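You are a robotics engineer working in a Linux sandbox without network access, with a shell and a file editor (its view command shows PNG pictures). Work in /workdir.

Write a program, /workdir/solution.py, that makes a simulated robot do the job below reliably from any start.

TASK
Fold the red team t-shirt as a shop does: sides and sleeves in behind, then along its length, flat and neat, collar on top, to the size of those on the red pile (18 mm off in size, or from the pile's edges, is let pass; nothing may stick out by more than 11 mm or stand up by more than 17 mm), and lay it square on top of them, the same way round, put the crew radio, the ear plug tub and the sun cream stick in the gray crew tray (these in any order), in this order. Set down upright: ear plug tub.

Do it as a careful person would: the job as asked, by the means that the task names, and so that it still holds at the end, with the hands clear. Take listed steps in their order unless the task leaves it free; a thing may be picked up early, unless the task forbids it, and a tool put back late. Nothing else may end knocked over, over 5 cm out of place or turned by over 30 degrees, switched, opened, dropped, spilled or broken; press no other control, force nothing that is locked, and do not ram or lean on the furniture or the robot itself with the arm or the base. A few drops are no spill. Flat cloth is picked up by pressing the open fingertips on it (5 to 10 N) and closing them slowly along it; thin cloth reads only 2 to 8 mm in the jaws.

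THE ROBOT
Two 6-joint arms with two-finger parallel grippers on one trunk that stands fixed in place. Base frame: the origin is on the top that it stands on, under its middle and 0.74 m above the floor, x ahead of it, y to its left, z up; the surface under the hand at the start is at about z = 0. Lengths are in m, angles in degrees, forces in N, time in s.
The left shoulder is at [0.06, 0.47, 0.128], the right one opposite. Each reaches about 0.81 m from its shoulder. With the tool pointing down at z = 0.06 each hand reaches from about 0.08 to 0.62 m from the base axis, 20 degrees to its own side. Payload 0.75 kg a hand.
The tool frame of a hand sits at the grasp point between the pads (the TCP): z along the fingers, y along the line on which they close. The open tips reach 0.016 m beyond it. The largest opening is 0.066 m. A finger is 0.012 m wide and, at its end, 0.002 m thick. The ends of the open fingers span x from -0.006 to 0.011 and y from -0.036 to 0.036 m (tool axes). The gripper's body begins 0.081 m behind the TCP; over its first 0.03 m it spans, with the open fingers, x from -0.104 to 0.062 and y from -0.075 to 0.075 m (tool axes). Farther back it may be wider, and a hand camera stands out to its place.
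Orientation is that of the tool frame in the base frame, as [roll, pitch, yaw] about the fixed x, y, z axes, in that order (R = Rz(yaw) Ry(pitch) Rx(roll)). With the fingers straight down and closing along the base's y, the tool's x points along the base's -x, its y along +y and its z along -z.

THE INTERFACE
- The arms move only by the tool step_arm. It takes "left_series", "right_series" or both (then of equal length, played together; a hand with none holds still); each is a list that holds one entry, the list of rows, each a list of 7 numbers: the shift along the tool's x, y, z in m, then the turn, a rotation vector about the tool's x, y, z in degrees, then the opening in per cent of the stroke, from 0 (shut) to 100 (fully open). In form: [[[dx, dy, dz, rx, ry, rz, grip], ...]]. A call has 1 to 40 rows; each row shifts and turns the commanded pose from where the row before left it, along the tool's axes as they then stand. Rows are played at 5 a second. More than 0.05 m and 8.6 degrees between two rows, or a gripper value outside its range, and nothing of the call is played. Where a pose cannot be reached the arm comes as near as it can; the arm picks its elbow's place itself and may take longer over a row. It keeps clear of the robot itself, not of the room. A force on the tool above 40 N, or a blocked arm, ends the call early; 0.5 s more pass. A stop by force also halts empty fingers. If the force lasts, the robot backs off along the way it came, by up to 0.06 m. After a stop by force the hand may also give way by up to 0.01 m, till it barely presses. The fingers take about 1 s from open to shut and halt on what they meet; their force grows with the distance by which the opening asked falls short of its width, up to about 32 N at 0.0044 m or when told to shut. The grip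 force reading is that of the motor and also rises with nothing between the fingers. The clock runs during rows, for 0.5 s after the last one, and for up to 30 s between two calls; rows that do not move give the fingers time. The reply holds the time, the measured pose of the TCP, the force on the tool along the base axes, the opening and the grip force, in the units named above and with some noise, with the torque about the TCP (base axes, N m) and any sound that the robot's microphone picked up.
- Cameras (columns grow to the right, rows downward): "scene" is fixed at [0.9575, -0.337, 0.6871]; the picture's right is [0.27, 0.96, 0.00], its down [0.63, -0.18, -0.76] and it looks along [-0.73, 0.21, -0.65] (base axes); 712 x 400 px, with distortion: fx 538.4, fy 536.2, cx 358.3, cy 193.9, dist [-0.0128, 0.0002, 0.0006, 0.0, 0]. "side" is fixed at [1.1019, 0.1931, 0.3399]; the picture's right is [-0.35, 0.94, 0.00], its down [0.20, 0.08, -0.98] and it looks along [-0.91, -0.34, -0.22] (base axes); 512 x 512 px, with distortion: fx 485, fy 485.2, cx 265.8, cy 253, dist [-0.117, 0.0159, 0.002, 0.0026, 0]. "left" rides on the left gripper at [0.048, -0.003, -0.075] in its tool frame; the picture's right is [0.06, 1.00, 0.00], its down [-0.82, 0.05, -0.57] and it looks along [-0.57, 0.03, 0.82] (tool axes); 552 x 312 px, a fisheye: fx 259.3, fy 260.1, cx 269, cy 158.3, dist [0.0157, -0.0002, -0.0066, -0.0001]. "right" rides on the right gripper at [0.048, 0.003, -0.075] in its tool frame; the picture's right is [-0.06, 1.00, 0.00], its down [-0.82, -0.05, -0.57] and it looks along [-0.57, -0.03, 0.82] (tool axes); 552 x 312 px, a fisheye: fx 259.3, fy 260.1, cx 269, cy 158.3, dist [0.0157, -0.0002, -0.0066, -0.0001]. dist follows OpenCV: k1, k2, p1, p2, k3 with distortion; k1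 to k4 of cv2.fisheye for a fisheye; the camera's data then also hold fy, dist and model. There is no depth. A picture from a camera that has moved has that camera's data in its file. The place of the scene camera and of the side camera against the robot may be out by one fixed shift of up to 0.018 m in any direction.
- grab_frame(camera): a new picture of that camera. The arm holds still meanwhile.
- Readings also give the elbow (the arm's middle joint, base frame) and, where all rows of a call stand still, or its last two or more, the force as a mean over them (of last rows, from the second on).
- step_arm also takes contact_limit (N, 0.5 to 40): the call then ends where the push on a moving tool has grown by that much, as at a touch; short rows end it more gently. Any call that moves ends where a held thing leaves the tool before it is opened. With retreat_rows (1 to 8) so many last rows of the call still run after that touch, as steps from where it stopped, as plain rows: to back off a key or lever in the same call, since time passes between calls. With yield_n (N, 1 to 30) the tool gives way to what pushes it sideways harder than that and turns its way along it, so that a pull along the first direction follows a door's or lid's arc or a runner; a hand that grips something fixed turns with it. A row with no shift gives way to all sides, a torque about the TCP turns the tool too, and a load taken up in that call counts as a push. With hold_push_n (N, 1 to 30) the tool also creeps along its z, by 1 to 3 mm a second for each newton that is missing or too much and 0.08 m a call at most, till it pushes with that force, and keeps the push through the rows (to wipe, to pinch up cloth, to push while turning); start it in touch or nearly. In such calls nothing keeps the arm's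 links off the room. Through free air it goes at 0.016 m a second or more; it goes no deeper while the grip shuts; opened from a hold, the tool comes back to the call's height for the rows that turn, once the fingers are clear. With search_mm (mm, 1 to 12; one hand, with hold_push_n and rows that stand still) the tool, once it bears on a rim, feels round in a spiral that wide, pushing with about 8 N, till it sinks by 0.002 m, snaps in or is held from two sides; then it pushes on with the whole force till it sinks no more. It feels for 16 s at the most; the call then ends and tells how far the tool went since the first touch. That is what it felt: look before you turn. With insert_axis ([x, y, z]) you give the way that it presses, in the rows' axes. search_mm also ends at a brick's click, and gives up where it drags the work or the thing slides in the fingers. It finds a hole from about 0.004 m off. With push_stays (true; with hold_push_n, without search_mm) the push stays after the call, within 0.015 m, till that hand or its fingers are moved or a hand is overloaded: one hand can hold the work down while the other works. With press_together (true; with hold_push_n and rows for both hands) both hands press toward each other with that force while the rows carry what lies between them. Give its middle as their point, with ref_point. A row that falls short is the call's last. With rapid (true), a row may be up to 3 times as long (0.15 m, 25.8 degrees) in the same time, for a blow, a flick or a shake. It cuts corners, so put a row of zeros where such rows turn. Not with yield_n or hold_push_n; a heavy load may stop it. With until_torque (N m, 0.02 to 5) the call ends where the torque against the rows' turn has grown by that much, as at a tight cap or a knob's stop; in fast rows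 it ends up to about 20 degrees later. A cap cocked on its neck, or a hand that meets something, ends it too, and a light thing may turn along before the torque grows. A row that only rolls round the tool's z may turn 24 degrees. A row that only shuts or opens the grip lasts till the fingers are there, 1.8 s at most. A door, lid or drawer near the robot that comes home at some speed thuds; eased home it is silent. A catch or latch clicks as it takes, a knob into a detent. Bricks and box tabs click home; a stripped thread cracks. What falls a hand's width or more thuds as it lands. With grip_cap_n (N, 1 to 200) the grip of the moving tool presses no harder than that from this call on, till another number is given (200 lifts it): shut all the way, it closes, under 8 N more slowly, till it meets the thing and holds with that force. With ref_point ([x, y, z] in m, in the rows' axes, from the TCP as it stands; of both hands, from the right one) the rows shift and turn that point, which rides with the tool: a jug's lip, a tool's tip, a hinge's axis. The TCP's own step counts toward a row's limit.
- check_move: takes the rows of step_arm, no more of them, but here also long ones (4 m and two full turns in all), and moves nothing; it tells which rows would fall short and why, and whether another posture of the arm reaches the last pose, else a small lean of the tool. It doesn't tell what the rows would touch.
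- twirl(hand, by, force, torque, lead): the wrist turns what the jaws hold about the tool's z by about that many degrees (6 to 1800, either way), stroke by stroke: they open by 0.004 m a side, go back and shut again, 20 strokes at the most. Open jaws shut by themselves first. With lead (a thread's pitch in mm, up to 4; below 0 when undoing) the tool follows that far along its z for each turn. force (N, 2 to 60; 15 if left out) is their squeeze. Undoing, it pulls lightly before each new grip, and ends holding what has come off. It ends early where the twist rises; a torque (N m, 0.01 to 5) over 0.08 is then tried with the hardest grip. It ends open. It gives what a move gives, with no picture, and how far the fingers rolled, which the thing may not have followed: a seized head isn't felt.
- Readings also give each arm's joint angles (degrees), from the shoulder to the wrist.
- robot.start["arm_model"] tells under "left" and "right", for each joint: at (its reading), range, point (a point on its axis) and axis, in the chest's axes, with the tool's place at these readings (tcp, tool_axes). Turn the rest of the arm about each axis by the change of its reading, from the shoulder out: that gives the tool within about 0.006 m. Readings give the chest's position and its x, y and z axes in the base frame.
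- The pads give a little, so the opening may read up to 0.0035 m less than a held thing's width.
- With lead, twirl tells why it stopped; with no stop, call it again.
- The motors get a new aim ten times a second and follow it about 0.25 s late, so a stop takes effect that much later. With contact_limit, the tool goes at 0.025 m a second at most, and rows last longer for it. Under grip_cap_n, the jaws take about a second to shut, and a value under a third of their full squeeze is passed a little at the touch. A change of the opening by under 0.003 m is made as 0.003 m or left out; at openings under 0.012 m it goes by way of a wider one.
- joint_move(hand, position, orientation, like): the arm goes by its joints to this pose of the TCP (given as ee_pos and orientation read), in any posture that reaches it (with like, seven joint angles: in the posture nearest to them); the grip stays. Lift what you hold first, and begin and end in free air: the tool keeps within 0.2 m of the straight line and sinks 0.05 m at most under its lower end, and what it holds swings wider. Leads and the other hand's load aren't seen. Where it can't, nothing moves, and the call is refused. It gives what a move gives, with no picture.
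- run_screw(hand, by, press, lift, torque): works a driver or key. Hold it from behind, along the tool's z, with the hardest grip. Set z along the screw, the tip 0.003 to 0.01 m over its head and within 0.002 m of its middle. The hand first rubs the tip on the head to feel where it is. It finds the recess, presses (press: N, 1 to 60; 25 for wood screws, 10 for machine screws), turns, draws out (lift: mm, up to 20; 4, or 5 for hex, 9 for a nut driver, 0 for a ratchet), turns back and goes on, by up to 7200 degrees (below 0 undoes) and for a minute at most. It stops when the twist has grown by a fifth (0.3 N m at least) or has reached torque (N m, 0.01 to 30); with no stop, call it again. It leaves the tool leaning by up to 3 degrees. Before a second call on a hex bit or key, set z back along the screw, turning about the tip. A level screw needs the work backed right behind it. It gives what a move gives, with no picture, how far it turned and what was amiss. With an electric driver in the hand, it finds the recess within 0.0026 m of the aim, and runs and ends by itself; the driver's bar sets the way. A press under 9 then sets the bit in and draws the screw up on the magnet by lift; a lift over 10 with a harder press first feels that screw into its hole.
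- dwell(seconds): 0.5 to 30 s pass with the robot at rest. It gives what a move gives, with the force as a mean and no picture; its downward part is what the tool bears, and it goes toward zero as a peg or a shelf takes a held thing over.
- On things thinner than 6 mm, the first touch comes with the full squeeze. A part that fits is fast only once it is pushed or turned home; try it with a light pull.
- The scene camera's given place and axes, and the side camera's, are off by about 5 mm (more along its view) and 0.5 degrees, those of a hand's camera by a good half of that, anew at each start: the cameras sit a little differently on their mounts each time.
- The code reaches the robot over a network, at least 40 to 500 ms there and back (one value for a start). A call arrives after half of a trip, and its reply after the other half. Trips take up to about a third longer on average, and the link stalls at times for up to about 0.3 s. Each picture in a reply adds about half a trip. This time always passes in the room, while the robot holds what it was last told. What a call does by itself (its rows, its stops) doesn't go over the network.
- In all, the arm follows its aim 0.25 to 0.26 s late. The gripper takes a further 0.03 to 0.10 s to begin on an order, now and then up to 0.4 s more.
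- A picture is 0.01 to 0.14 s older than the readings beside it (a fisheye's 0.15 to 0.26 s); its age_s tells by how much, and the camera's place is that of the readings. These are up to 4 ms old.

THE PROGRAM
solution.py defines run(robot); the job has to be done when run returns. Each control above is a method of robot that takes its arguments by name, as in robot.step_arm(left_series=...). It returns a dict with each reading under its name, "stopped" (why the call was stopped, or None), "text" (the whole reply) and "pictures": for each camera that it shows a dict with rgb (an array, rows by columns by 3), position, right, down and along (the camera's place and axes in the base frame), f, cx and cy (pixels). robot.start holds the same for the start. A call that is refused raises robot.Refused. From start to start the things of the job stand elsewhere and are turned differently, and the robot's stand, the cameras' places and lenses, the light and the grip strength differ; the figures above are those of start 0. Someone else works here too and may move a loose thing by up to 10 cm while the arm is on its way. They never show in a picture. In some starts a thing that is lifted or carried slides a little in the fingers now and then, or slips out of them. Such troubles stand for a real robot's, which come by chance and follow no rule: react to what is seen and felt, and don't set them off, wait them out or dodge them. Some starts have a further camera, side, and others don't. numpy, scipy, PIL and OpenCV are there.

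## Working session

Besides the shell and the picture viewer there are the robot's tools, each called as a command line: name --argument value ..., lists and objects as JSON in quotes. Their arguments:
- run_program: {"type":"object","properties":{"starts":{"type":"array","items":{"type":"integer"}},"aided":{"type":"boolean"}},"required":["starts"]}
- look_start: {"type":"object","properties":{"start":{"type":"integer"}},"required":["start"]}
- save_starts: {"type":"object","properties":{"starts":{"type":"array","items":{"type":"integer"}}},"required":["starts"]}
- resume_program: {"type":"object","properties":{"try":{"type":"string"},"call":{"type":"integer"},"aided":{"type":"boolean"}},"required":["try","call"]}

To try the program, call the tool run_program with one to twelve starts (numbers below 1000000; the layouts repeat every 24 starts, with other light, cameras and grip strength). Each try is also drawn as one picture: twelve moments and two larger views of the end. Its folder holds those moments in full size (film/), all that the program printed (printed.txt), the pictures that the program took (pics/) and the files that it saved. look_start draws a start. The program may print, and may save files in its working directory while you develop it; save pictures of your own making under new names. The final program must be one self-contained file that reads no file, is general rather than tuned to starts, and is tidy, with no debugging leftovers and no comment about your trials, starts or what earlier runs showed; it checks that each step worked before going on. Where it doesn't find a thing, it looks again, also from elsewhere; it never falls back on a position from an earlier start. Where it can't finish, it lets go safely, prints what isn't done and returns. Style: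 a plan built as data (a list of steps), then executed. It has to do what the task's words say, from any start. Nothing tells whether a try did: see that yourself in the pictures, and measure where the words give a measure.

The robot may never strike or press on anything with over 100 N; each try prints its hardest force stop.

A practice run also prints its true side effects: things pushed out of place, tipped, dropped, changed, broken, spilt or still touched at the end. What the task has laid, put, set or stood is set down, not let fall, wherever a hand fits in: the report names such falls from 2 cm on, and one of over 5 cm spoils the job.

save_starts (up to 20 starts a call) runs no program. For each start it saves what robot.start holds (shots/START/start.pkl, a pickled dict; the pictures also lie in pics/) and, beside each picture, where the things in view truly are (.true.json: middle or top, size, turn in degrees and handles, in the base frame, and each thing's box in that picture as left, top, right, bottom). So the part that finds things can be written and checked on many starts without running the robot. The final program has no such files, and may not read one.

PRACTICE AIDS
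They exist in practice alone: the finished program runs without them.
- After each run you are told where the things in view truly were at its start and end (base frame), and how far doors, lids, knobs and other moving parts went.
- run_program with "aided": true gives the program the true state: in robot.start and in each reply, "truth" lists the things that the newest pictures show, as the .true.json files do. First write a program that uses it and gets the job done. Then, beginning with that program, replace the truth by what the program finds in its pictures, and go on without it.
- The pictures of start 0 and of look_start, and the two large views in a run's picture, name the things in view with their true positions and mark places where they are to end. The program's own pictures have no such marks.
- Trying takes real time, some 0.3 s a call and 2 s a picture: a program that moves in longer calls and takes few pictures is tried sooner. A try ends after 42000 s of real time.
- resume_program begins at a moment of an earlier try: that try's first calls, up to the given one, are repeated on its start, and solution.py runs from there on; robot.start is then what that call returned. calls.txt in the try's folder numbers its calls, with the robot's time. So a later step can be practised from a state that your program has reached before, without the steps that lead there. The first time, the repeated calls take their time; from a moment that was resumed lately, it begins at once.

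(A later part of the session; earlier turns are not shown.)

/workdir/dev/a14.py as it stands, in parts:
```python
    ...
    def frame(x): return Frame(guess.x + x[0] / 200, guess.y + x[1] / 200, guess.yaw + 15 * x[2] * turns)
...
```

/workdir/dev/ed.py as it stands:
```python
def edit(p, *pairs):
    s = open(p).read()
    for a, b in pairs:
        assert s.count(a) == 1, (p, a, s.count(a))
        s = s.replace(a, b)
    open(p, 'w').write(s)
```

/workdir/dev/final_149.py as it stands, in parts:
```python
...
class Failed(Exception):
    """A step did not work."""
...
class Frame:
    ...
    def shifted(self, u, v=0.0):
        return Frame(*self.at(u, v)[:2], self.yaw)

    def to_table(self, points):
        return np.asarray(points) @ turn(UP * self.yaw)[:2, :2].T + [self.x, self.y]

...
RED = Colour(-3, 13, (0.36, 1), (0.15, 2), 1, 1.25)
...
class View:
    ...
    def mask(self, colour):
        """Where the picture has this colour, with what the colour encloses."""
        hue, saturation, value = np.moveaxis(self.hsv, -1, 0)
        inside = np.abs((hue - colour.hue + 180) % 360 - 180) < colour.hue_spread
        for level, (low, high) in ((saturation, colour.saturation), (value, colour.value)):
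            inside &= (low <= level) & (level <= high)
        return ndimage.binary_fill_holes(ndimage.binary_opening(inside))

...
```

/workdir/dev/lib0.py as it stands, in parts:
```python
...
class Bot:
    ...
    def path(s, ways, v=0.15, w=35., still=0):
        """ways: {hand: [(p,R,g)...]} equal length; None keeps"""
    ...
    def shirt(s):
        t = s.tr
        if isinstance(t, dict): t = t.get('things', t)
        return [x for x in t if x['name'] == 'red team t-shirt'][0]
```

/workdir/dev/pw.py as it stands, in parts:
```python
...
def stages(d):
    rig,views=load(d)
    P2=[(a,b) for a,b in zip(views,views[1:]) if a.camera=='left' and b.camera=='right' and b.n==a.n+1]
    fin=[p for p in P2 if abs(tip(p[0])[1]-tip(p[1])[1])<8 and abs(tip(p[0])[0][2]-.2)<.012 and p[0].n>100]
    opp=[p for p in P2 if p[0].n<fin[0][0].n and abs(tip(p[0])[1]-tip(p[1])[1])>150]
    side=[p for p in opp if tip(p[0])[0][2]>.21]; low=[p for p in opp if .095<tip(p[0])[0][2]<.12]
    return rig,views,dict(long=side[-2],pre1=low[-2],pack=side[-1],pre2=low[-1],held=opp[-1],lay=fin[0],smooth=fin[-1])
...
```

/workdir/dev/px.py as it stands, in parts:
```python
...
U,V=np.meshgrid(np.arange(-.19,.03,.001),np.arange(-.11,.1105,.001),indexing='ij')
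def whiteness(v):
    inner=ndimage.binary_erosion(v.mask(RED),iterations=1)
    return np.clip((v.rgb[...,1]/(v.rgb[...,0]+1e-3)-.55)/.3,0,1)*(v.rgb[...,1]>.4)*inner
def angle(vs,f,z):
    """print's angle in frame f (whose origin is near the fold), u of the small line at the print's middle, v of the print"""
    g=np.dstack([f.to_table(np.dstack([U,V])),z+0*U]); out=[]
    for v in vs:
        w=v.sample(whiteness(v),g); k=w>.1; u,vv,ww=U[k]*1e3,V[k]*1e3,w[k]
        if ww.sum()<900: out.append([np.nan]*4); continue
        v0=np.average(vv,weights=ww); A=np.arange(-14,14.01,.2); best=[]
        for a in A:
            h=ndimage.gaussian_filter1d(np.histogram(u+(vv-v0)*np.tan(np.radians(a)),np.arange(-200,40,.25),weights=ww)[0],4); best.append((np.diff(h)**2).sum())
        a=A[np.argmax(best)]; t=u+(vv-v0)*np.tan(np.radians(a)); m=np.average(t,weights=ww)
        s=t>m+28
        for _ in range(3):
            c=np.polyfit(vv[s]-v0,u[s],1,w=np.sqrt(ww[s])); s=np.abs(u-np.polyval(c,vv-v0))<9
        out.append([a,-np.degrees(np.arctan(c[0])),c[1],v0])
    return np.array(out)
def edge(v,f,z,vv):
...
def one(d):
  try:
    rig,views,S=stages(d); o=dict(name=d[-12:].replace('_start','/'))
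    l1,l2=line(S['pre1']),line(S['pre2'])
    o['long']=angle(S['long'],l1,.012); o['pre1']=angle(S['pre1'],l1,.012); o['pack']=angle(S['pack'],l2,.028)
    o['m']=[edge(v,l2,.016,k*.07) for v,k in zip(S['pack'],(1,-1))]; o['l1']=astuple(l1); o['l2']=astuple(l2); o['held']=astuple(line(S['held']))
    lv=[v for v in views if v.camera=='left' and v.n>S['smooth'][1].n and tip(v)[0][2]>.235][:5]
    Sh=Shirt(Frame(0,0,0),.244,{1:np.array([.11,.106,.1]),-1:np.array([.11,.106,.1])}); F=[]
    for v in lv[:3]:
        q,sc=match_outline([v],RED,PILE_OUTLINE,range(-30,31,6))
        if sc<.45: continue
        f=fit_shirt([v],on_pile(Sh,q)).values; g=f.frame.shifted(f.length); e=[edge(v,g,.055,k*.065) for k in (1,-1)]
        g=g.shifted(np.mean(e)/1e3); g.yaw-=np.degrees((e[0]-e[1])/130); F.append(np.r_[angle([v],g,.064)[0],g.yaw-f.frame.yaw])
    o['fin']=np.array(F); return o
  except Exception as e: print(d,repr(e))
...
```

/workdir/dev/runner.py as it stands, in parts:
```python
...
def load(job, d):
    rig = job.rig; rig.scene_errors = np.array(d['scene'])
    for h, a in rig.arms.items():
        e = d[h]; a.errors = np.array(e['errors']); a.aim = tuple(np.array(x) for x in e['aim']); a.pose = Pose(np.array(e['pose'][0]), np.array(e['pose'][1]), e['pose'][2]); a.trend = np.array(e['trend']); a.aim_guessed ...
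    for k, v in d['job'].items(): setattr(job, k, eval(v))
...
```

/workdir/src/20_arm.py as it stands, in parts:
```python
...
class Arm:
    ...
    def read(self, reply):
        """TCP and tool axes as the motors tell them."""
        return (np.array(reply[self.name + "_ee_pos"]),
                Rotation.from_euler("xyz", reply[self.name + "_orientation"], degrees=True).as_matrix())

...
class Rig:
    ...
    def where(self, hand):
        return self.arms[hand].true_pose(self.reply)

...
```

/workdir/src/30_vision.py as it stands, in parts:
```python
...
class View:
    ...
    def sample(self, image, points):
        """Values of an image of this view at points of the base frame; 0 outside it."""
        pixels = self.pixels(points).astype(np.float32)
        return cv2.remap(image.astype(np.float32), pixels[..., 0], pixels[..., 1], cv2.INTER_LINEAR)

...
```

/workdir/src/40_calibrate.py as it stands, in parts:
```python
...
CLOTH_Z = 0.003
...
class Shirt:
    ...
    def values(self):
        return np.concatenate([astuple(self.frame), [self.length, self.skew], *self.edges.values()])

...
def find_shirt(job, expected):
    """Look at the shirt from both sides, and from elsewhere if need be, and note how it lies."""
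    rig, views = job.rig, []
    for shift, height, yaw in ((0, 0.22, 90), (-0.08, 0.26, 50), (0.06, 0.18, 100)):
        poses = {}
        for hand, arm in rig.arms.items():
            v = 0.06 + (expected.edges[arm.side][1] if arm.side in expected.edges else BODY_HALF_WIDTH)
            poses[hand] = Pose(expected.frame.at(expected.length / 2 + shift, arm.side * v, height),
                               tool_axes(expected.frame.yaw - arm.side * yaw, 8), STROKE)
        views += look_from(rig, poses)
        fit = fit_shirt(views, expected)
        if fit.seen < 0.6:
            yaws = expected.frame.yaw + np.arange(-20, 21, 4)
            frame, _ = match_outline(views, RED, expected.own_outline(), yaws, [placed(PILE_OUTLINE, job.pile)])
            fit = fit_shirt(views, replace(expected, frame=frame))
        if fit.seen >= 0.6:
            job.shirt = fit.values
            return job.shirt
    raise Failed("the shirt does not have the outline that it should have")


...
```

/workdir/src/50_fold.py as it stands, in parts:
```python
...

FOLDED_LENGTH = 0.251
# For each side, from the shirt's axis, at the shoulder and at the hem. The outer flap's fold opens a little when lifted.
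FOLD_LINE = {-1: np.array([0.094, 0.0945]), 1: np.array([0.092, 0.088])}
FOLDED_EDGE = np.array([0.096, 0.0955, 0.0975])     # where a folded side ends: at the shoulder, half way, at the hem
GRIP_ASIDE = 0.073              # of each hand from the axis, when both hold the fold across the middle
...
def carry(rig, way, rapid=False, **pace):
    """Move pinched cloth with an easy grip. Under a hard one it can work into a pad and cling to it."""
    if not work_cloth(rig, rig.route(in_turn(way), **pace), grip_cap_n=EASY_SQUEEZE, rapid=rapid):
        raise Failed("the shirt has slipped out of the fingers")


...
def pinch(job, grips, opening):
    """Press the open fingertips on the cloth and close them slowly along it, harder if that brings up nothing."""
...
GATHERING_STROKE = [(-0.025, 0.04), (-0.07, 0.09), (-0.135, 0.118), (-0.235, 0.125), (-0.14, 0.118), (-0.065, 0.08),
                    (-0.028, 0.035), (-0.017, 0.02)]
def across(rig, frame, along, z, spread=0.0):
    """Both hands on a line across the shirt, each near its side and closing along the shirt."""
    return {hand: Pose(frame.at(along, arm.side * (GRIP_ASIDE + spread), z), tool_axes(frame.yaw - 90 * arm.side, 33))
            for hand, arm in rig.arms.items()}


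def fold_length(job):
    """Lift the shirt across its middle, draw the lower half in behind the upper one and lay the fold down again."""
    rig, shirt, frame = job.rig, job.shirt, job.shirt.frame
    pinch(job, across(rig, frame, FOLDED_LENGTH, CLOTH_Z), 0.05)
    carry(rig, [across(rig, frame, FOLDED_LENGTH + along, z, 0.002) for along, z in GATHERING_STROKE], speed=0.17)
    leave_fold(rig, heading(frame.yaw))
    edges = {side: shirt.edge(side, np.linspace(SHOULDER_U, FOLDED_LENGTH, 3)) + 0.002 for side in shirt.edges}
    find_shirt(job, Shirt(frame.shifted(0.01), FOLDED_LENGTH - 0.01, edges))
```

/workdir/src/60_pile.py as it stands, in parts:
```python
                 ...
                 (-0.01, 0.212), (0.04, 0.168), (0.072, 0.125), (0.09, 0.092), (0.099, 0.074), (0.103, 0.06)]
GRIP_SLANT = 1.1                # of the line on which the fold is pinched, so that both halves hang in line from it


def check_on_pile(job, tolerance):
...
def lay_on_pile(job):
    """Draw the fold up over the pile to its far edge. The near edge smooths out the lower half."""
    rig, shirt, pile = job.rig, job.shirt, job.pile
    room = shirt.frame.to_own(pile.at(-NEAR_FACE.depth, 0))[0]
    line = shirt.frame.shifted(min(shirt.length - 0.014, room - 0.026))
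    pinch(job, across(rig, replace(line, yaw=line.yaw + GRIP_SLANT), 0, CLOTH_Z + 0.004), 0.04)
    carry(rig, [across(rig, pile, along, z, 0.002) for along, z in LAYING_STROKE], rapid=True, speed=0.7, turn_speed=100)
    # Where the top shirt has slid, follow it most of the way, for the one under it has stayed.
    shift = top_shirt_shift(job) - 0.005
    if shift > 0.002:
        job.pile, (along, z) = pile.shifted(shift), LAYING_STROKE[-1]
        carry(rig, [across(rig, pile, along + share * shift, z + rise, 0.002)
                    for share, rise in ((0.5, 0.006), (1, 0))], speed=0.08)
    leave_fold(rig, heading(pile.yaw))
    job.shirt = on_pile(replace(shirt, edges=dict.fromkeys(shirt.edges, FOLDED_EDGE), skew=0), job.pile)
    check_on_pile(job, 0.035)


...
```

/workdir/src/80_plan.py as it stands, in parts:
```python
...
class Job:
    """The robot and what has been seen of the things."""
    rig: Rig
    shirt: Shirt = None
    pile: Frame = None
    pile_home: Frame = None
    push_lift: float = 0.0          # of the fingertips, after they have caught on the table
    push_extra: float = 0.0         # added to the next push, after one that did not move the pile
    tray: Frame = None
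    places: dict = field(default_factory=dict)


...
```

View /workdir/view/a.png

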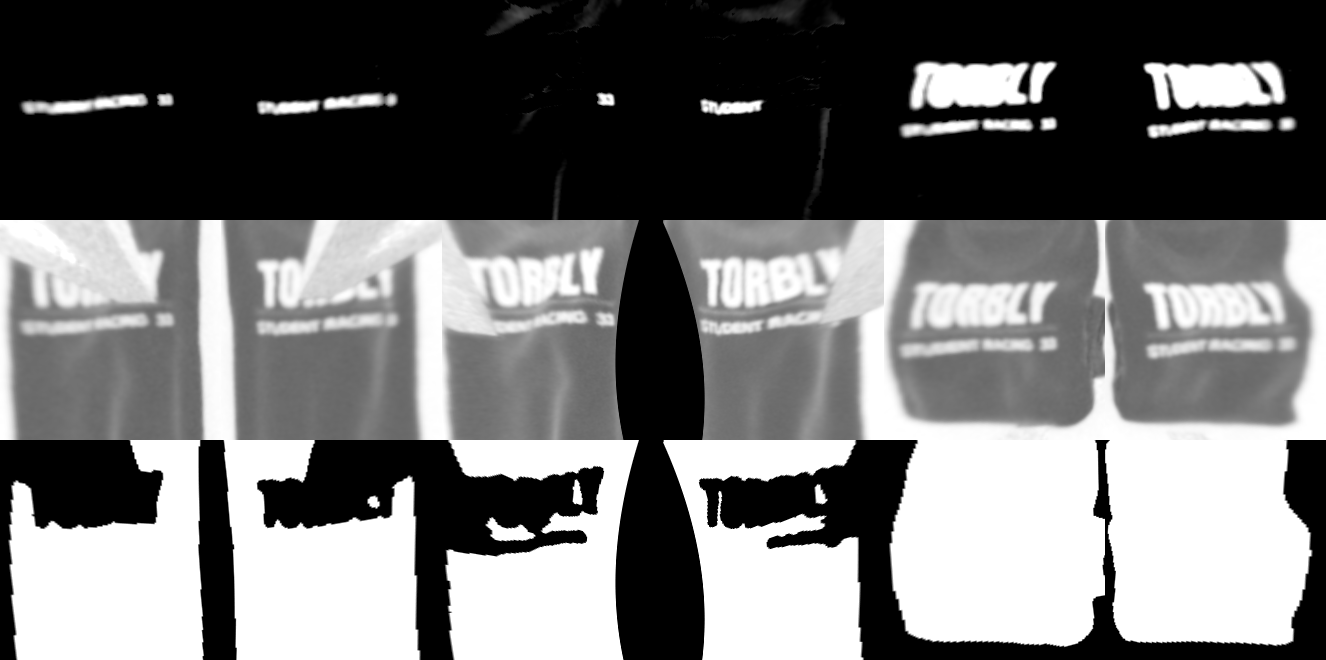

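```bash
cd /workdir && export OMP_NUM_THREADS=1 && python3 - <<'E'
import re
s=open('dev/px.py').read()
a=s.index("        w=v.sample(whiteness(v),g)"); b=s.index("    return np.array(out)")
s=s[:a]+'''        w=v.sample(whiteness(v),g); k=w>.3; u,vv,ww=U[k]*1e3,V[k]*1e3,w[k]
        if ww.sum()<400: out.append([np.nan]*4); continue
        s=np.abs(u-np.percentile(u,92)+2)<11
        for _ in range(5):
            v0=(vv[s].min()+vv[s].max())/2; c=np.polyfit(vv[s]-v0,u[s],1,w=np.sqrt(ww[s])); s=np.abs(u-np.polyval(c,vv-v0))<9
        out.append([np.ptp(vv[s]),-np.degrees(np.arctan(c[0])),c[1],v0] if np.ptp(vv[s])>100 else [np.nan]*4)
'''+s[b:]
s=s.replace("o['pre1']=angle(S['pre1'],l1,.012); ","").replace("o['fin']=np.array(F)","o['fin']=np.array(F).reshape(-1,5)")
open('dev/px.py','w').write(s)
E
time python3 dev/px.py 149 147 146 145 144 143 140 134 133 132
```

```text
/workdir/runs/146_start603 IndexError('list index out of range')
/workdir/runs/149_start635 IndexError('list index out of range')
/workdir/runs/134_start550 IndexError('list index out of range')
149/624 long [-0.1  0.3] pack [151. 147.] [-2.7 -3. ] [-65. -64.] m [18. 17.] fin [1.2 0.4 0.5] [-81. -81. -80.]
149/625 long [2.  2.1] pack [149. 152.] [2.4 2.2] [-65. -65.] m [15. 22.] fin [-4.7 -4.2 -3.7] [-74. -74. -75.]
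149/626 long [1.6 1.8] pack [148. 150.] [1.5 1.4] [-69. -69.] m [19. 20.] fin [-0.4 -0.2  0.4] [-84. -83. -84.]
149/627 long [-1.  -0.8] pack [150. 154.] [-2.5 -2.4] [-63. -62.] m [17. 21.] fin [-0.3 -0.5 -0.5] [-77. -77. -77.]
149/628 long [0.2 0.7] pack [153. 151.] [-0.8 -0.8] [-61. -62.] m [18. 19.] fin [-1.5 -2.  -2.3] [-84. -84. -84.]
149/629 long [0.8 1. ] pack [148. 156.] [0.2 0.3] [-62. -62.] m [16. 20.] fin [-5.9 -5.  -4.6] [-72. -72. -72.]
149/630 long [4.2 4.5] pack [156. 148.] [2.6 2.8] [-64. -64.] m [20. 17.] fin [11.6 11.3 10.9] [-75. -76. -75.]
149/631 long [2.5 2.6] pack [150. 149.] [0.7 0.7] [-65. -65.] m [17. 22.] fin [-0.  -0.  -0.6] [-80. -80. -80.]
149/632 long [2.  2.5] pack [148. 148.] [-1.6 -1.8] [-66. -65.] m [20. 20.] fin [-1.4 -0.9 -1.2] [-80. -80. -80.]
149/633 long [1.4 1.5] pack [149. 159.] [1.1 0.9] [-66. -64.] m [15. 19.] fin [-0.3 -0.7 -0.4] [-83. -83. -83.]
149/634 long [2.2 2.4] pack [150. 145.] [-0.3 -0.2] [-66. -66.] m [17. 20.] fin [-5.1 -5.3 -5.9] [-78. -79. -78.]
147/612 long [1.4 1.6] pack [148. 145.] [-0.5 -0.4] [-66. -65.] m [19. 18.] fin [-1.9 -1.8 -2.2] [-84. -84. -84.]
real	2m32.022s
user	4m44.227s
sys	0m9.316s
```

```bash
cd /workdir && cat > dev/py_.py <<'E'
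import pickle,numpy as np,sys,warnings; warnings.simplefilter('ignore')
sys.path.insert(0,'dev'); from eye import EYE
np.set_printoptions(linewidth=200,suppress=True,precision=2)
A=pickle.load(open('dev/px.pkl','rb')); D=[]
for n in sorted(A):
    r=A[n]
    if not len(r['fin']): continue
    L,P,F=np.nanmean(r['long'],0),np.nanmean(r['pack'],0),np.nanmedian(r['fin'],0)
    D.append(dict(name=n,long=L[1],longu=L[2],longv=L[3],pack=P[1],packu=P[2],packv=P[3],dm=r['m'][0]-r['m'][1],mL=r['m'][0],mR=r['m'][1],d12=r['l2'][2]-r['l1'][2],d2h=r['held'][2]-r['l2'][2],dy=(r['held'][1]-r['l2'][1])*1e3,fin=F[1],finu=F[2],finv=F[3],fold=F[4],abs=F[1]+F[4]))
D=[d for d in D if np.all(np.isfinite(list(d.values())[1:]))]; K=list(D[0])[1:]; X={k:np.array([d[k] for d in D]) for k in K}
print(len(D))
for k in K: print(f'{k:7}{X[k].mean():7.1f}{X[k].std():6.1f}',*[f'{np.corrcoef(X[k],X[j])[0,1]:6.2f}' for j in ('fin','abs','fold','pack')])
def reg(y,ks):
    M=np.c_[[X[k] for k in ks]+[np.ones(len(D))]].T; c=np.linalg.lstsq(M,X[y],rcond=None)[0]; H=np.diag(M@np.linalg.pinv(M)); print(y,ks,c,'sd',X[y].std().round(2),'loo',((X[y]-M@c)/(1-H)).std().round(2))
for y in ('fin','abs'):
  for ks in (['long'],['pack'],['long','pack'],['long','pack','d12'],['long','pack','d12','dm'],['long','pack','d12','dm','d2h','dy','longv','packv']): reg(y,ks)
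for i in np.argsort(-abs(X['fin']-X['fin'].mean()))[:16]: print(D[i]['name'],*[f'{k} {D[i][k]:.1f}' for k in ('long','pack','d12','dm','fin','abs','finu')])
I=[i for i,d in enumerate(D) if int(d['name'][-3:]) in EYE]; E=np.array([EYE[int(D[i]['name'][-3:])] for i in I]); sh=E@[1,-1,-1,1]/2
print(len(I),'shear',sh.mean(),sh.std(),{k:round(np.corrcoef(X[k][I],sh)[0,1],2) for k in K}, np.polyfit(X['fin'][I],sh,1))
E
python3 dev/py_.py
```

```text
117
long       0.4   1.3   0.18   0.17  -0.08   0.39
longu    -89.4   1.9  -0.01   0.08   0.11   0.20
longv     -0.9  10.6  -0.17  -0.08   0.18  -0.07
pack      -0.6   1.6   0.22   0.34   0.05   1.00
packu    -67.9   4.7   0.12   0.06  -0.11   0.03
packv      2.9   4.1  -0.30  -0.31   0.10  -0.50
dm        -1.1   4.4   0.14  -0.09  -0.31  -0.43
mL        18.3   3.8   0.06  -0.11  -0.21  -0.10
mR        19.4   3.6  -0.11  -0.00   0.16   0.43
d12        0.0   2.1   0.04  -0.04  -0.11  -0.37
d2h       -1.0   1.7  -0.16  -0.13   0.10   0.28
dy        -0.5   7.5   0.01  -0.04  -0.06  -0.15
fin       -0.5   2.8   1.00   0.75  -0.67   0.22
finu     -81.0   4.2  -0.14  -0.15   0.05  -0.03
finv      -2.3   5.6  -0.56  -0.19   0.63  -0.15
fold      -0.5   1.9  -0.67  -0.01   1.00   0.05
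abs       -1.0   2.1   0.75   1.00  -0.01   0.34
fin ['long'] [ 0.39 -0.65] sd 2.84 loo 2.87
fin ['pack'] [ 0.39 -0.29] sd 2.84 loo 2.83
fin ['long', 'pack'] [ 0.24  0.32 -0.42] sd 2.84 loo 2.85
fin ['long', 'pack', 'd12'] [ 0.13  0.43  0.16 -0.32] sd 2.84 loo 2.86
fin ['long', 'pack', 'd12', 'dm'] [ 0.32  0.47 -0.22  0.24 -0.09] sd 2.84 loo 2.79
fin ['long', 'pack', 'd12', 'dm', 'd2h', 'dy', 'longv', 'packv'] [ 0.37  0.37 -0.43  0.22 -0.68  0.08 -0.04 -0.16 -0.4 ] sd 2.84 loo 2.64
abs ['long'] [ 0.27 -1.14] sd 2.11 loo 2.14
abs ['pack'] [ 0.45 -0.79] sd 2.11 loo 2.03
abs ['long', 'pack'] [ 0.06  0.43 -0.82] sd 2.11 loo 2.06
abs ['long', 'pack', 'd12'] [-0.    0.5   0.1  -0.76] sd 2.11 loo 2.07
abs ['long', 'pack', 'd12', 'dm'] [-0.    0.5   0.1   0.   -0.76] sd 2.11 loo 2.1
abs ['long', 'pack', 'd12', 'dm', 'd2h', 'dy', 'longv', 'packv'] [ 0.03  0.44 -0.04 -0.01 -0.44  0.05 -0.02 -0.11 -0.95] sd 2.11 loo 2.03
149/630 long 4.4 pack 2.7 d12 2.6 dm 3.2 fin 11.3 abs 9.0 finu -75.4
140/552 long 0.8 pack -2.1 d12 1.5 dm 6.3 fin -6.8 abs -5.3 finu -77.5
144/581 long -1.4 pack 0.5 d12 -3.6 dm -0.3 fin 5.8 abs 1.4 finu -81.2
145/590 long 0.5 pack -2.1 d12 -1.6 dm -3.7 fin -6.6 abs -5.2 finu -72.2
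145/598 long 0.2 pack -0.7 d12 -0.7 dm -4.3 fin -6.5 abs -1.8 finu -82.1
134/540 long -1.8 pack -0.1 d12 -0.6 dm -3.7 fin -6.2 abs -3.5 finu -81.1
147/622 long 0.5 pack -1.8 d12 2.6 dm 8.0 fin 5.1 abs 0.5 finu -86.7
132/518 long 0.3 pack 1.3 d12 -4.1 dm -5.3 fin 4.8 abs 2.9 finu -80.9
147/621 long 2.3 pack -0.6 d12 1.0 dm 2.5 fin 4.6 abs 2.1 finu -80.2
146/604 long -0.0 pack 2.2 d12 0.3 dm 0.1 fin -5.6 abs -3.0 finu -79.3
140/563 long -1.3 pack -4.9 d12 4.0 dm 9.9 fin -5.5 abs -3.8 finu -75.6
144/583 long -2.4 pack -1.6 d12 -2.9 dm 2.5 fin 4.5 abs 0.7 finu -89.6
149/634 long 2.3 pack -0.2 d12 0.2 dm -2.6 fin -5.3 abs -3.0 finu -78.1
149/629 long 0.9 pack 0.2 d12 -2.5 dm -4.4 fin -5.0 abs -2.8 finu -72.0
147/615 long 0.6 pack -0.6 d12 2.9 dm 4.2 fin 3.9 abs 1.2 finu -79.2
145/588 long 2.1 pack 0.4 d12 0.6 dm -0.2 fin 3.9 abs 2.5 finu -79.9
82 shear -0.25 7.511069067488687 {'long': np.float64(-0.19), 'longu': np.float64(0.04), 'longv': np.float64(-0.02), 'pack': np.float64(-0.16), 'packu': np.float64(-0.04), 'packv': np.float64(0.33), 'dm': np.float64(-0.05), 'mL': np.float64(0.04), 'mR': np.float64(0.1), 'd12': np.float64(-0.08), 'd2h': np.float64(-0.09), 'dy': np.float64(-0.25), 'fin': np.float64(-0.6), 'finu': np.float64(0.07), 'finv': np.float64(0.42), 'fold': np.float64(0.28), 'abs': np.float64(-0.58)} [-1.46 -0.74]
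```

```bash
cd /workdir && cat >> dev/py_.py <<'E'
t=np.tan(np.radians(X['fin']))*70; X['uL']=-X['finu']+t; X['uR']=-X['finu']-t
t=np.tan(np.radians(X['pack']))*70; X['pL']=-X['packu']+t; X['pR']=-X['packu']-t
t=np.tan(np.radians(X['long']))*70; X['lL']=-X['longu']+t; X['lR']=-X['longu']-t
for k in ('lL','lR','pL','pR','uL','uR'): print(k,X[k].mean().round(1),X[k].std().round(1),np.histogram(X[k],np.arange(54,102,2))[0])
reg('uL',['pL','lL','mL']); reg('uR',['pR','lR','mR']); print(np.corrcoef(X['uL'],X['uR'])[0,1])
runs=np.array([d['name'][:3] for d in D])
for r in sorted(set(runs)): print(r,*[f"{k} {X[k][runs==r].mean():.1f}±{X[k][runs==r].std():.1f}" for k in ('lL','lR','pL','pR','mL','mR','uL','uR','fin','abs')])
import cv2
im=np.full((800,1600,3),255,np.uint8)
for j,(a,b) in enumerate((('uL','uR'),('mL','uL'),('pL','uL'),('lL','uL'),('pack','abs'),('mR','uR'),('pR','uR'),('lR','uR'))):
    o=np.array([j%4*400+200,j//4*400+200]); cv2.putText(im,f'{a} {X[a].mean():.0f} / {b} {X[b].mean():.0f}',tuple(o+[-190,-180]),0,.6,(0,0,0)); cv2.rectangle(im,tuple(o-200),tuple(o+200),(0,0,0)); k=20 if a=='pack' else 9
    for x,y in zip(X[a]-X[a].mean(),X[b]-X[b].mean()): cv2.circle(im,(int(o[0]+k*x*(1 if j in(0,4) else 1.5)),int(o[1]-k*y)),2,(200,0,0),-1)
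cv2.imwrite('view/a.png',im)
E
python3 dev/py_.py | tail -19
```

```text
lL 89.8 2.1 [ 0  0  0  0  0  0  0  0  0  0  0  0  0  0  0  4 20 46 30 14  2  1  0]
lR 88.9 2.8 [ 0  0  0  0  0  0  0  0  0  0  0  0  0  3  2 12 27 25 32 14  2  0  0]
pL 67.2 5.1 [ 0  2  3 12 14 15 25 18 14  4  3  1  3  1  1  1  0  0  0  0  0  0  0]
pR 68.6 5.2 [ 0  0  1  5 11 21 24 20 15  8  4  0  0  4  1  3  0  0  0  0  0  0  0]
uL 80.4 5.8 [ 0  0  0  1  0  2  1  4  1  5  9  8 19 20 15 12 12  6  0  1  1  0  0]
uR 81.6 5.1 [ 0  0  0  1  0  1  0  0  0  3 10 10 18 15 16 25  7  6  5  0  0  0  0]
uL ['pL', 'lL', 'mL'] [ 0.2   0.58  0.14 11.98] sd 5.83 loo 5.78
uR ['pR', 'lR', 'mR'] [ 0.33  0.18  0.03 42.74] sd 5.06 loo 4.89
0.18943073144004857
132 lL 90.5±2.8 lR 91.1±2.1 pL 66.4±4.4 pR 67.9±4.1 mL 17.4±2.2 mR 20.2±2.5 uL 79.2±6.6 uR 79.4±6.3 fin -0.1±2.4 abs -1.0±1.9
133 lL 91.4±1.2 lR 90.5±1.8 pL 70.5±3.1 pR 70.6±4.7 mL 16.9±3.0 mR 19.5±2.4 uL 82.8±4.9 uR 85.0±4.3 fin -0.9±1.5 abs -1.3±1.3
134 lL 90.0±2.0 lR 90.6±1.8 pL 66.7±5.4 pR 69.2±5.3 mL 18.5±2.6 mR 18.9±2.5 uL 79.2±5.4 uR 83.7±3.8 fin -1.8±2.0 abs -2.5±1.8
140 lL 89.8±1.5 lR 89.9±1.7 pL 70.5±7.5 pR 73.0±7.3 mL 17.3±2.7 mR 19.0±3.2 uL 79.1±7.1 uR 81.2±3.1 fin -0.9±3.2 abs -1.1±2.3
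143 lL 90.3±2.4 lR 87.6±1.9 pL 66.5±2.7 pR 67.0±2.9 mL 17.5±1.8 mR 19.0±1.6 uL 80.3±3.7 uR 81.4±3.5 fin -0.5±1.8 abs -1.6±1.9
144 lL 89.0±1.8 lR 90.0±3.0 pL 67.2±5.3 pR 69.9±4.2 mL 18.0±3.0 mR 19.4±2.5 uL 82.0±6.1 uR 80.2±5.0 fin 0.7±2.8 abs 0.1±1.1
145 lL 89.7±2.2 lR 87.6±2.6 pL 68.0±6.4 pR 69.0±7.0 mL 20.1±6.2 mR 20.9±6.0 uL 79.3±6.0 uR 80.0±5.2 fin -0.3±3.2 abs -1.1±2.1
146 lL 90.3±1.3 lR 89.0±2.3 pL 65.6±3.2 pR 66.5±2.9 mL 18.9±1.9 mR 18.2±2.4 uL 81.2±4.4 uR 82.5±3.5 fin -0.5±2.3 abs -0.8±1.9
147 lL 88.7±1.3 lR 87.9±1.8 pL 65.9±2.8 pR 67.8±2.3 mL 21.0±6.2 mR 19.5±6.4 uL 82.5±4.4 uR 83.4±5.0 fin -0.4±3.0 abs -0.8±1.6
149 lL 88.4±2.0 lR 84.6±1.9 pL 64.6±3.4 pR 64.6±2.5 mL 17.6±1.7 mR 19.8±1.5 uL 78.2±6.6 uR 79.7±6.4 fin -0.6±4.3 abs -0.3±3.4
```

View /workdir/view/a.png

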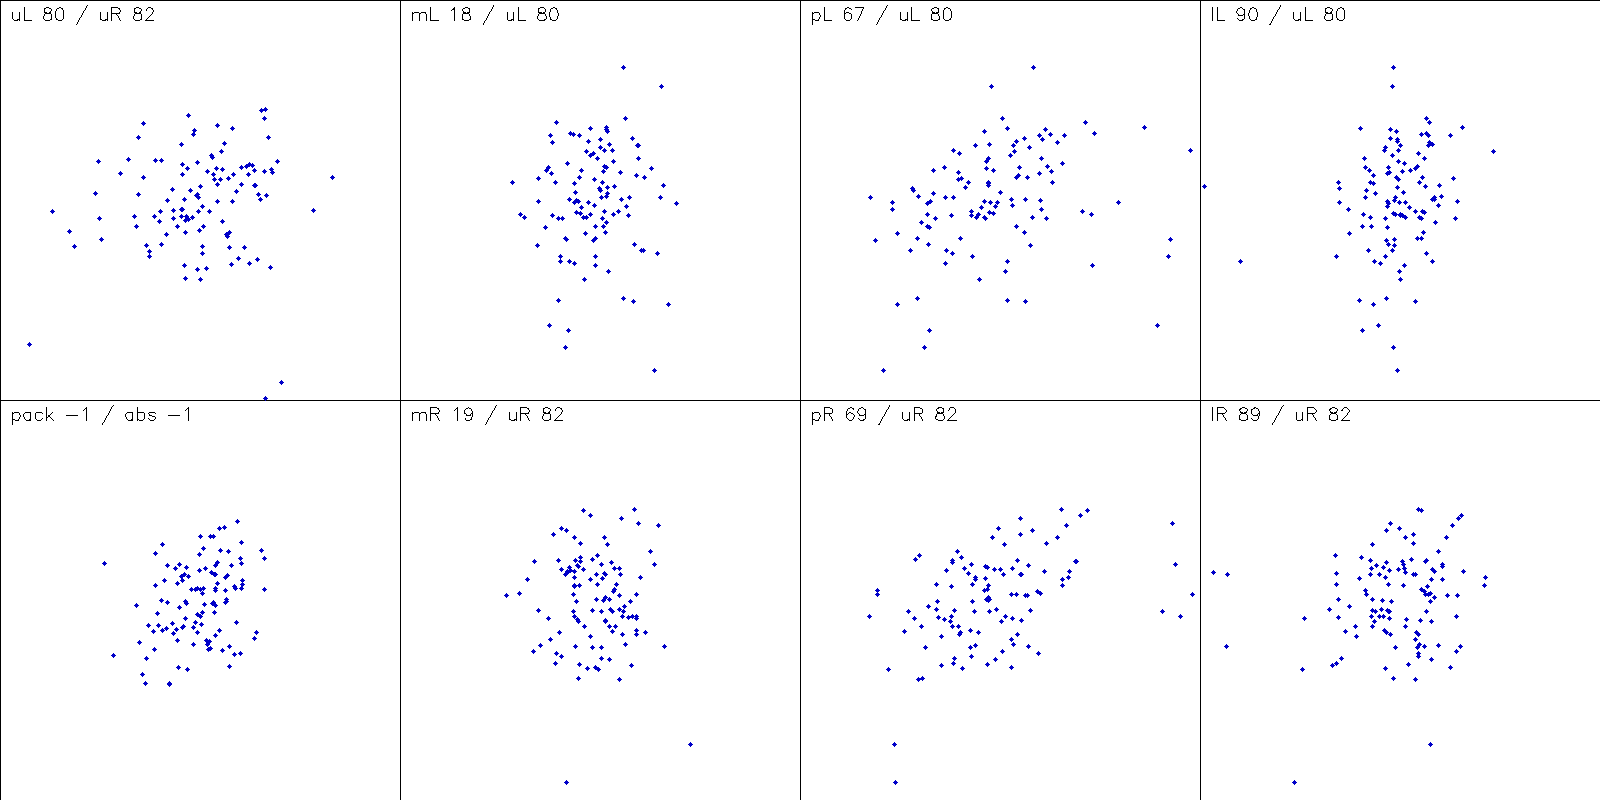

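```bash
cd /workdir && cat >> dev/py_.py <<'E'
print('--')
f=lambda i: print(D[i]['name'],*[f'{k} {X[k][i]:.0f}' for k in ('lL','lR','pL','pR','mL','mR','uL','uR')],A[D[i]['name']]['pack'][:,2].round(),A[D[i]['name']]['pack'][:,1].round(1))
for i in np.where((X['pL']>76)|(X['pR']>77)|(X['mL']>27))[0]: f(i)
print('short')
for i in np.where((X['uL']<72)|(X['uR']<73))[0]: f(i)
E
python3 dev/py_.py | sed -n '/^--/,$p'
```

```text
--
133/531 lL 90 lR 88 pL 74 pR 82 mL 18 mR 18 uL 73 uR 80 [-63. -94.] [-2.8 -3.7]
134/546 lL 89 lR 89 pL 81 pR 82 mL 19 mR 20 uL 86 uR 86 [-66. -97.] [ 1.  -1.2]
140/555 lL 88 lR 93 pL 79 pR 85 mL 15 mR 24 uL 66 uR 76 [-67. -97.] [-2.1 -3.2]
140/558 lL 92 lR 91 pL 85 pR 83 mL 15 mR 22 uL 74 uR 82 [-69. -99.] [1.4 0.4]
140/562 lL 92 lR 87 pL 82 pR 85 mL 19 mR 17 uL 82 uR 85 [-69. -98.] [-1.1 -1.4]
144/580 lL 89 lR 91 pL 80 pR 81 mL 16 mR 20 uL 76 uR 80 [-65. -96.] [-0.4 -0.2]
145/594 lL 85 lR 86 pL 76 pR 69 mL 40 mR 40 uL 80 uR 82 [-73. -72.] [2.5 2.8]
145/598 lL 89 lR 88 pL 80 pR 81 mL 18 mR 22 uL 74 uR 90 [-66. -95.] [-0.5 -0.9]
145/599 lL 94 lR 89 pL 78 pR 84 mL 19 mR 17 uL 88 uR 85 [-65. -97.] [-1.6 -3.7]
147/618 lL 86 lR 86 pL 70 pR 67 mL 40 mR 40 uL 79 uR 83 [-70. -68.] [1.  1.3]
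short
132/525 lL 90 lR 91 pL 59 pR 61 mL 22 mR 26 uL 62 uR 66 [-60. -59.] [-0.9 -0.9]
132/527 lL 92 lR 90 pL 69 pR 63 mL 16 mR 21 uL 80 uR 73 [-66. -66.] [2.7 2.6]
134/545 lL 89 lR 90 pL 61 pR 69 mL 20 mR 16 uL 69 uR 77 [-65. -65.] [-3.3 -3.5]
140/552 lL 91 lR 89 pL 69 pR 74 mL 21 mR 15 uL 69 uR 86 [-72. -71.] [-1.9 -2.2]
140/555 lL 88 lR 93 pL 79 pR 85 mL 15 mR 24 uL 66 uR 76 [-67. -97.] [-2.1 -3.2]
140/563 lL 88 lR 91 pL 60 pR 72 mL 23 mR 13 uL 69 uR 82 [-66. -65.] [-4.5 -5.2]
145/590 lL 89 lR 88 pL 62 pR 67 mL 16 mR 20 uL 64 uR 80 [-64. -64.] [-2.2 -2. ]
145/595 lL 89 lR 88 pL 62 pR 63 mL 19 mR 18 uL 79 uR 73 [-64. -61.] [-0.4 -0.4]
149/625 lL 87 lR 82 pL 68 pR 62 mL 15 mR 22 uL 69 uR 80 [-65. -65.] [2.4 2.2]
149/629 lL 87 lR 85 pL 62 pR 62 mL 16 mR 20 uL 66 uR 78 [-62. -62.] [0.2 0.3]
149/630 lL 92 lR 81 pL 67 pR 61 mL 20 mR 17 uL 89 uR 61 [-64. -64.] [2.6 2.8]
149/634 lL 90 lR 84 pL 66 pR 66 mL 17 mR 20 uL 72 uR 85 [-66. -66.] [-0.3 -0.2]
```

```bash
cd /workdir && python3 - <<'E'
s=open('dev/py_.py').read()
s=s.replace("    if not len(r['fin']): continue\n","    if not len(r['fin']) or r['m'][0]>35: continue\n    r['pack'][r['pack'][:,2]<-85]=np.nan\n")
s+='''
print('==')
X['p']=np.r_[X['pL'],X['pR']]; X['u']=np.r_[X['uL'],X['uR']]; X['m']=np.r_[X['mL'],X['mR']]; X['l']=np.r_[X['lL'],X['lR']]; X['pm']=X['p']+X['m']; X['po']=np.r_[X['pR'],X['pL']]
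for k,b in (('p',[50,61,63,65,67,69,71,73,90]),('m',[0,15,17,19,21,23,40]),('pm',[0,80,83,86,89,92,110]),('l',[0,86,88,90,92,110])):
    for a,c in zip(b,b[1:]):
        s=(X[k]>=a)&(X[k]<c); print(k,a,c,s.sum(),X['u'][s].mean().round(1),X['u'][s].std().round(1),'short',(X['u'][s]<71).sum(),'long',(X['u'][s]>89).sum())
D2=D; D=D+D; reg('u',['p']); reg('u',['p','m']); reg('u',['p','m','l','po']); D=D2
'''
open('dev/py_.py','w').write(s)
E
python3 dev/py_.py | sed -n '/^fin \[/p;/^abs \[/p;/^u[LR] \[/p;/^==/,$p;/shear/p;/^1[345][0-9] /p'
```

```text
fin ['long'] [ 0.38 -0.65] sd 2.86 loo 2.89
fin ['pack'] [ 0.41 -0.26] sd 2.86 loo 2.85
fin ['long', 'pack'] [ 0.22  0.34 -0.39] sd 2.86 loo 2.88
fin ['long', 'pack', 'd12'] [ 0.1   0.45  0.16 -0.29] sd 2.86 loo 2.89
fin ['long', 'pack', 'd12', 'dm'] [ 0.29  0.53 -0.25  0.27  0.01] sd 2.86 loo 2.8
fin ['long', 'pack', 'd12', 'dm', 'd2h', 'dy', 'longv', 'packv'] [ 0.35  0.57 -0.46  0.25 -0.67  0.07 -0.07 -0.08 -0.52] sd 2.86 loo 2.64
abs ['long'] [ 0.26 -1.12] sd 2.11 loo 2.15
abs ['pack'] [ 0.46 -0.76] sd 2.11 loo 2.03
abs ['long', 'pack'] [ 0.04  0.45 -0.78] sd 2.11 loo 2.07
abs ['long', 'pack', 'd12'] [-0.04  0.53  0.11 -0.71] sd 2.11 loo 2.08
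abs ['long', 'pack', 'd12', 'dm'] [-0.03  0.53  0.09  0.01 -0.7 ] sd 2.11 loo 2.1
abs ['long', 'pack', 'd12', 'dm', 'd2h', 'dy', 'longv', 'packv'] [ 0.02  0.56 -0.03 -0.   -0.4   0.05 -0.04 -0.03 -1.06] sd 2.11 loo 2.04
80 shear -0.3875 7.515806260807951 {'long': np.float64(-0.19), 'longu': np.float64(0.01), 'longv': np.float64(0.07), 'pack': np.float64(-0.19), 'packu': np.float64(0.05), 'packv': np.float64(0.3), 'dm': np.float64(-0.06), 'mL': np.float64(-0.09), 'mR': np.float64(0.01), 'd12': np.float64(-0.08), 'd2h': np.float64(-0.13), 'dy': np.float64(-0.25), 'fin': np.float64(-0.6), 'finu': np.float64(0.07), 'finv': np.float64(0.43), 'fold': np.float64(0.3), 'abs': np.float64(-0.57)} [-1.45 -0.85]
uL ['pL', 'lL', 'mL'] [ 0.8   0.28  0.56 -7.85] sd 5.88 loo 5.26
uR ['pR', 'lR', 'mR'] [ 0.83 -0.12  0.19 32.64] sd 5.1 loo 4.63
132 lL 90.5±2.8 lR 91.1±2.1 pL 66.4±4.4 pR 67.9±4.1 mL 17.4±2.2 mR 20.2±2.5 uL 79.2±6.6 uR 79.4±6.3 fin -0.1±2.4 abs -1.0±1.9
133 lL 91.4±1.2 lR 90.5±1.8 pL 69.3±4.2 pR 69.3±3.4 mL 16.9±3.0 mR 19.5±2.4 uL 82.8±4.9 uR 85.0±4.3 fin -0.9±1.5 abs -1.3±1.3
134 lL 90.0±2.0 lR 90.6±1.8 pL 65.4±2.8 pR 67.8±3.6 mL 18.5±2.6 mR 18.9±2.5 uL 79.2±5.4 uR 83.7±3.8 fin -1.8±2.0 abs -2.5±1.8
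140 lL 89.8±1.5 lR 89.9±1.7 pL 66.9±3.4 pR 69.1±3.0 mL 17.3±2.7 mR 19.0±3.2 uL 79.1±7.1 uR 81.2±3.1 fin -0.9±3.2 abs -1.1±2.3
143 lL 90.3±2.4 lR 87.6±1.9 pL 66.5±2.7 pR 67.0±2.9 mL 17.5±1.8 mR 19.0±1.6 uL 80.3±3.7 uR 81.4±3.5 fin -0.5±1.8 abs -1.6±1.9
144 lL 89.0±1.8 lR 90.0±3.0 pL 65.9±3.7 pR 68.6±2.8 mL 18.0±3.0 mR 19.4±2.5 uL 82.0±6.1 uR 80.2±5.0 fin 0.7±2.8 abs 0.1±1.1
145 lL 90.1±1.8 lR 87.7±2.7 pL 64.7±3.1 pR 66.1±3.2 mL 18.3±1.8 mR 19.1±1.9 uL 79.2±6.2 uR 79.8±5.4 fin -0.2±3.4 abs -1.2±2.2
146 lL 90.3±1.3 lR 89.0±2.3 pL 65.6±3.2 pR 66.5±2.9 mL 18.9±1.9 mR 18.2±2.4 uL 81.2±4.4 uR 82.5±3.5 fin -0.5±2.3 abs -0.8±1.9
147 lL 89.0±1.0 lR 88.1±1.8 pL 65.4±2.6 pR 67.9±2.4 mL 19.3±2.5 mR 17.7±1.6 uL 82.8±4.5 uR 83.5±5.2 fin -0.3±3.2 abs -0.6±1.4
149 lL 88.4±2.0 lR 84.6±1.9 pL 64.6±3.4 pR 64.6±2.5 mL 17.6±1.7 mR 19.8±1.5 uL 78.2±6.6 uR 79.7±6.4 fin -0.6±4.3 abs -0.3±3.4
==
p 50 61 13 73.5 6.9 short 4 long 0
p 61 63 23 77.5 5.4 short 3 long 0
p 63 65 30 79.9 4.5 short 1 long 0
p 65 67 56 81.1 4.4 short 0 long 2
p 67 69 42 82.3 4.6 short 1 long 2
p 69 71 40 82.0 5.2 short 1 long 2
p 71 73 12 84.7 3.6 short 0 long 1
p 73 90 14 86.2 4.1 short 0 long 5
m 0 15 20 80.8 4.7 short 1 long 0
m 15 17 42 79.3 6.6 short 4 long 3
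m 17 19 76 81.9 4.6 short 0 long 2
m 19 21 54 81.6 5.0 short 2 long 3
m 21 23 30 80.7 5.9 short 1 long 3
m 23 40 8 79.4 8.1 short 2 long 1
pm 0 80 19 75.5 6.5 short 4 long 0
pm 80 83 45 79.4 5.0 short 2 long 0
pm 83 86 64 80.4 4.4 short 2 long 1
pm 86 89 61 82.1 5.0 short 1 long 3
pm 89 92 32 84.5 4.7 short 1 long 4
pm 92 110 9 85.3 5.9 short 0 long 4
l 0 86 20 78.7 5.4 short 1 long 0
l 86 88 44 80.7 5.0 short 3 long 1
l 88 90 71 81.1 6.3 short 4 long 4
l 90 92 62 80.9 5.0 short 2 long 3
l 92 110 33 83.0 4.6 short 0 long 4
u ['p'] [ 0.73 32.08] sd 5.54 loo 4.91
u ['p', 'm'] [ 0.8   0.36 21.1 ] sd 5.54 loo 4.86
u ['p', 'm', 'l', 'po'] [ 0.73  0.32  0.04  0.15 12.98] sd 5.54 loo 4.89
```

```bash
cd /workdir && export OMP_NUM_THREADS=1 && python3 - <<'E'
import sys; sys.path.insert(0,'dev')
from ed import edit
edit('src/40_calibrate.py',
("""            job.shirt = fit.values
            return job.shirt
    raise Failed("the shirt does not have the outline that it should have")
""","""            job.shirt, job.shirt_views = fit.values, views
            return job.shirt
    raise Failed("the shirt does not have the outline that it should have")


def letters_offset(views, line, level, asides):
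    \"\"\"How far the print's row of small letters lies beyond a line, at these places along it. 0 if it is not seen.\"\"\"
    u, v = np.meshgrid(np.arange(-0.014, 0.018, 0.001), np.arange(-0.085, 0.086, 0.001))
    grid = np.dstack([line.to_table(np.dstack([u, v])), np.full_like(u, level)])
    white = sum(view.sample(view.mask(RED) & (view.hsv[..., 1] < RED.saturation[0]) & (view.rgb[..., 1] > 0.4), grid)
                for view in views) > 0.5
    if white.sum() < 300:
        return np.zeros(len(asides))
    row = [np.percentile(u[white], 75) - 0.002]
    for _ in range(5):
        letters = white & (np.abs(u - np.polyval(row, v)) < 0.009)
        row = np.polyfit(v[letters], u[letters], 1)
    return np.polyval(row, asides) * (np.ptp(v[letters]) > 0.1)
"""))
edit('src/50_fold.py',
("FOLDED_LENGTH = 0.251\n","FOLDED_LENGTH = 0.251\nLETTERS_TO_FOLD = 0.087         # from the print's small letters\n"),
('''def fold_length(job):''','''def set_by_print(job, line, level, distance, leeway):
    """A line across the shirt, with each hand's place on it moved within leeway to this distance beyond the letters.

    The cloth stretches and shears within its outline, so the print tells better where its weave runs.
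    """
    left, right = np.clip(letters_offset(job.shirt_views, line.shifted(-distance), level, [GRIP_ASIDE, -GRIP_ASIDE]), *leeway)
    return replace(line.shifted((left + right) / 2), yaw=line.yaw + np.degrees((right - left) / (2 * GRIP_ASIDE)))


def fold_length(job):'''),
("""    pinch(job, across(rig, frame, FOLDED_LENGTH, CLOTH_Z), 0.05)
    carry(rig, [across(rig, frame, FOLDED_LENGTH + along, z, 0.002) for along, z in GATHERING_STROKE], speed=0.17)
""","""    line = set_by_print(job, frame.shifted(FOLDED_LENGTH), 0.012, LETTERS_TO_FOLD, (-0.006, 0.006))
    pinch(job, across(rig, line, 0, CLOTH_Z), 0.05)
    carry(rig, [across(rig, replace(line, yaw=frame.yaw), along, z, 0.002) for along, z in GATHERING_STROKE], speed=0.17)
"""))
edit('src/60_pile.py',
("""so that both halves hang in line from it
""","""so that both halves hang in line from it
LETTERS_TO_GRIP = 0.066         # from the print's small letters to that line
"""),
("""    line = shirt.frame.shifted(min(shirt.length - 0.014, room - 0.026))
    pinch(job, across(rig, replace(line, yaw=line.yaw + GRIP_SLANT), 0, CLOTH_Z + 0.004), 0.04)
""","""    line = replace(shirt.frame.shifted(shirt.length - 0.014), yaw=shirt.frame.yaw + GRIP_SLANT)
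    line = set_by_print(job, line, 0.028, LETTERS_TO_GRIP, np.minimum((-0.003, 0.007), room - shirt.length - 0.012))
    pinch(job, across(rig, line, 0, CLOTH_Z + 0.004), 0.04)
"""))
edit('src/80_plan.py',("    shirt: Shirt = None\n","    shirt: Shirt = None\n    shirt_views: list = None\n"))
E
cat > dev/pz.py <<'E'
import sys; sys.path.insert(0,'/workdir/dev')
from pw import *
from multiprocessing import Pool
A=pickle.load(open('dev/px.pkl','rb'))
def one(n):
    r,s=n.split('/'); rig,views,S=stages(f'/workdir/runs/{r}_start{s}'); o=[]
    for k,l,z,dist in (('long',line(S['pre1']),.012,.087),('pack',line(S['pre2']),.028,.066)):
        a=A[n][k].copy(); a[np.abs(a[:,2]+dist*1e3)>18]=np.nan; a=np.nanmean(a,0); t=np.tan(np.radians(a[1]))*73
        o+=[*(1e3*letters_offset(S[k],l.shifted(-dist),z,[.073,-.073])),a[2]+dist*1e3-t,a[2]+dist*1e3+t]
    return o
N=sorted(A); R=np.array(Pool(2).map(one,N)); d=R[:,[0,1,4,5]]-R[:,[2,3,6,7]]; print(np.nanmean(d,0),np.nanstd(d,0),R.mean(0),R.std(0),(R[:,[0,4]]==0).sum(0))
for i in np.argsort(-np.nan_to_num(abs(d),nan=9).max(1))[:8]: print(N[i],R[i].round(1))
E
time python3 dev/pz.py
```

```text
[ 0.091 -0.351  0.034 -0.038] [0.272 0.378 0.333 0.328] [-2.764 -2.228 -2.855 -1.877 -0.172 -1.585 -0.207 -1.548] [2.113 2.778 2.13  2.881 3.707 3.451 3.801 3.432] [0 0]
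144/583 [-0.6 -6.3 -2.2 -8.3 -3.7 -7.5 -3.6 -7.7]
144/586 [ 0.3 -4.6 -0.2 -3.8  7.4 -5.8  8.7 -5. ]
149/630 [-5.5  5.  -5.   6.1 -1.5  5.  -1.6  5.3]
133/535 [-3.  -2.4 -2.1 -3.5 -3.2 -9.5 -2.9 -9.2]
149/633 [-0.6  2.4 -0.8  2.9  0.7  1.2 -0.4  2.2]
146/609 [-2.  -6.3 -1.9 -6.3  4.2 -5.9  4.3 -4.8]
132/519 [-5.  -7.2 -5.2 -8.2 -0.4 -7.8 -0.3 -7.4]
146/602 [-5.2 -4.2 -5.3 -3.9 -1.3  0.1 -2.1  1.1]
real	2m5.314s
user	3m45.656s
sys	0m14.093s
```

```bash
cd /workdir && cat src/[0-9]*.py > solution.py && python3 -m py_compile solution.py && cp solution.py dev/final_150.py && cp -r src src_old21
```

```text
(no output)
```

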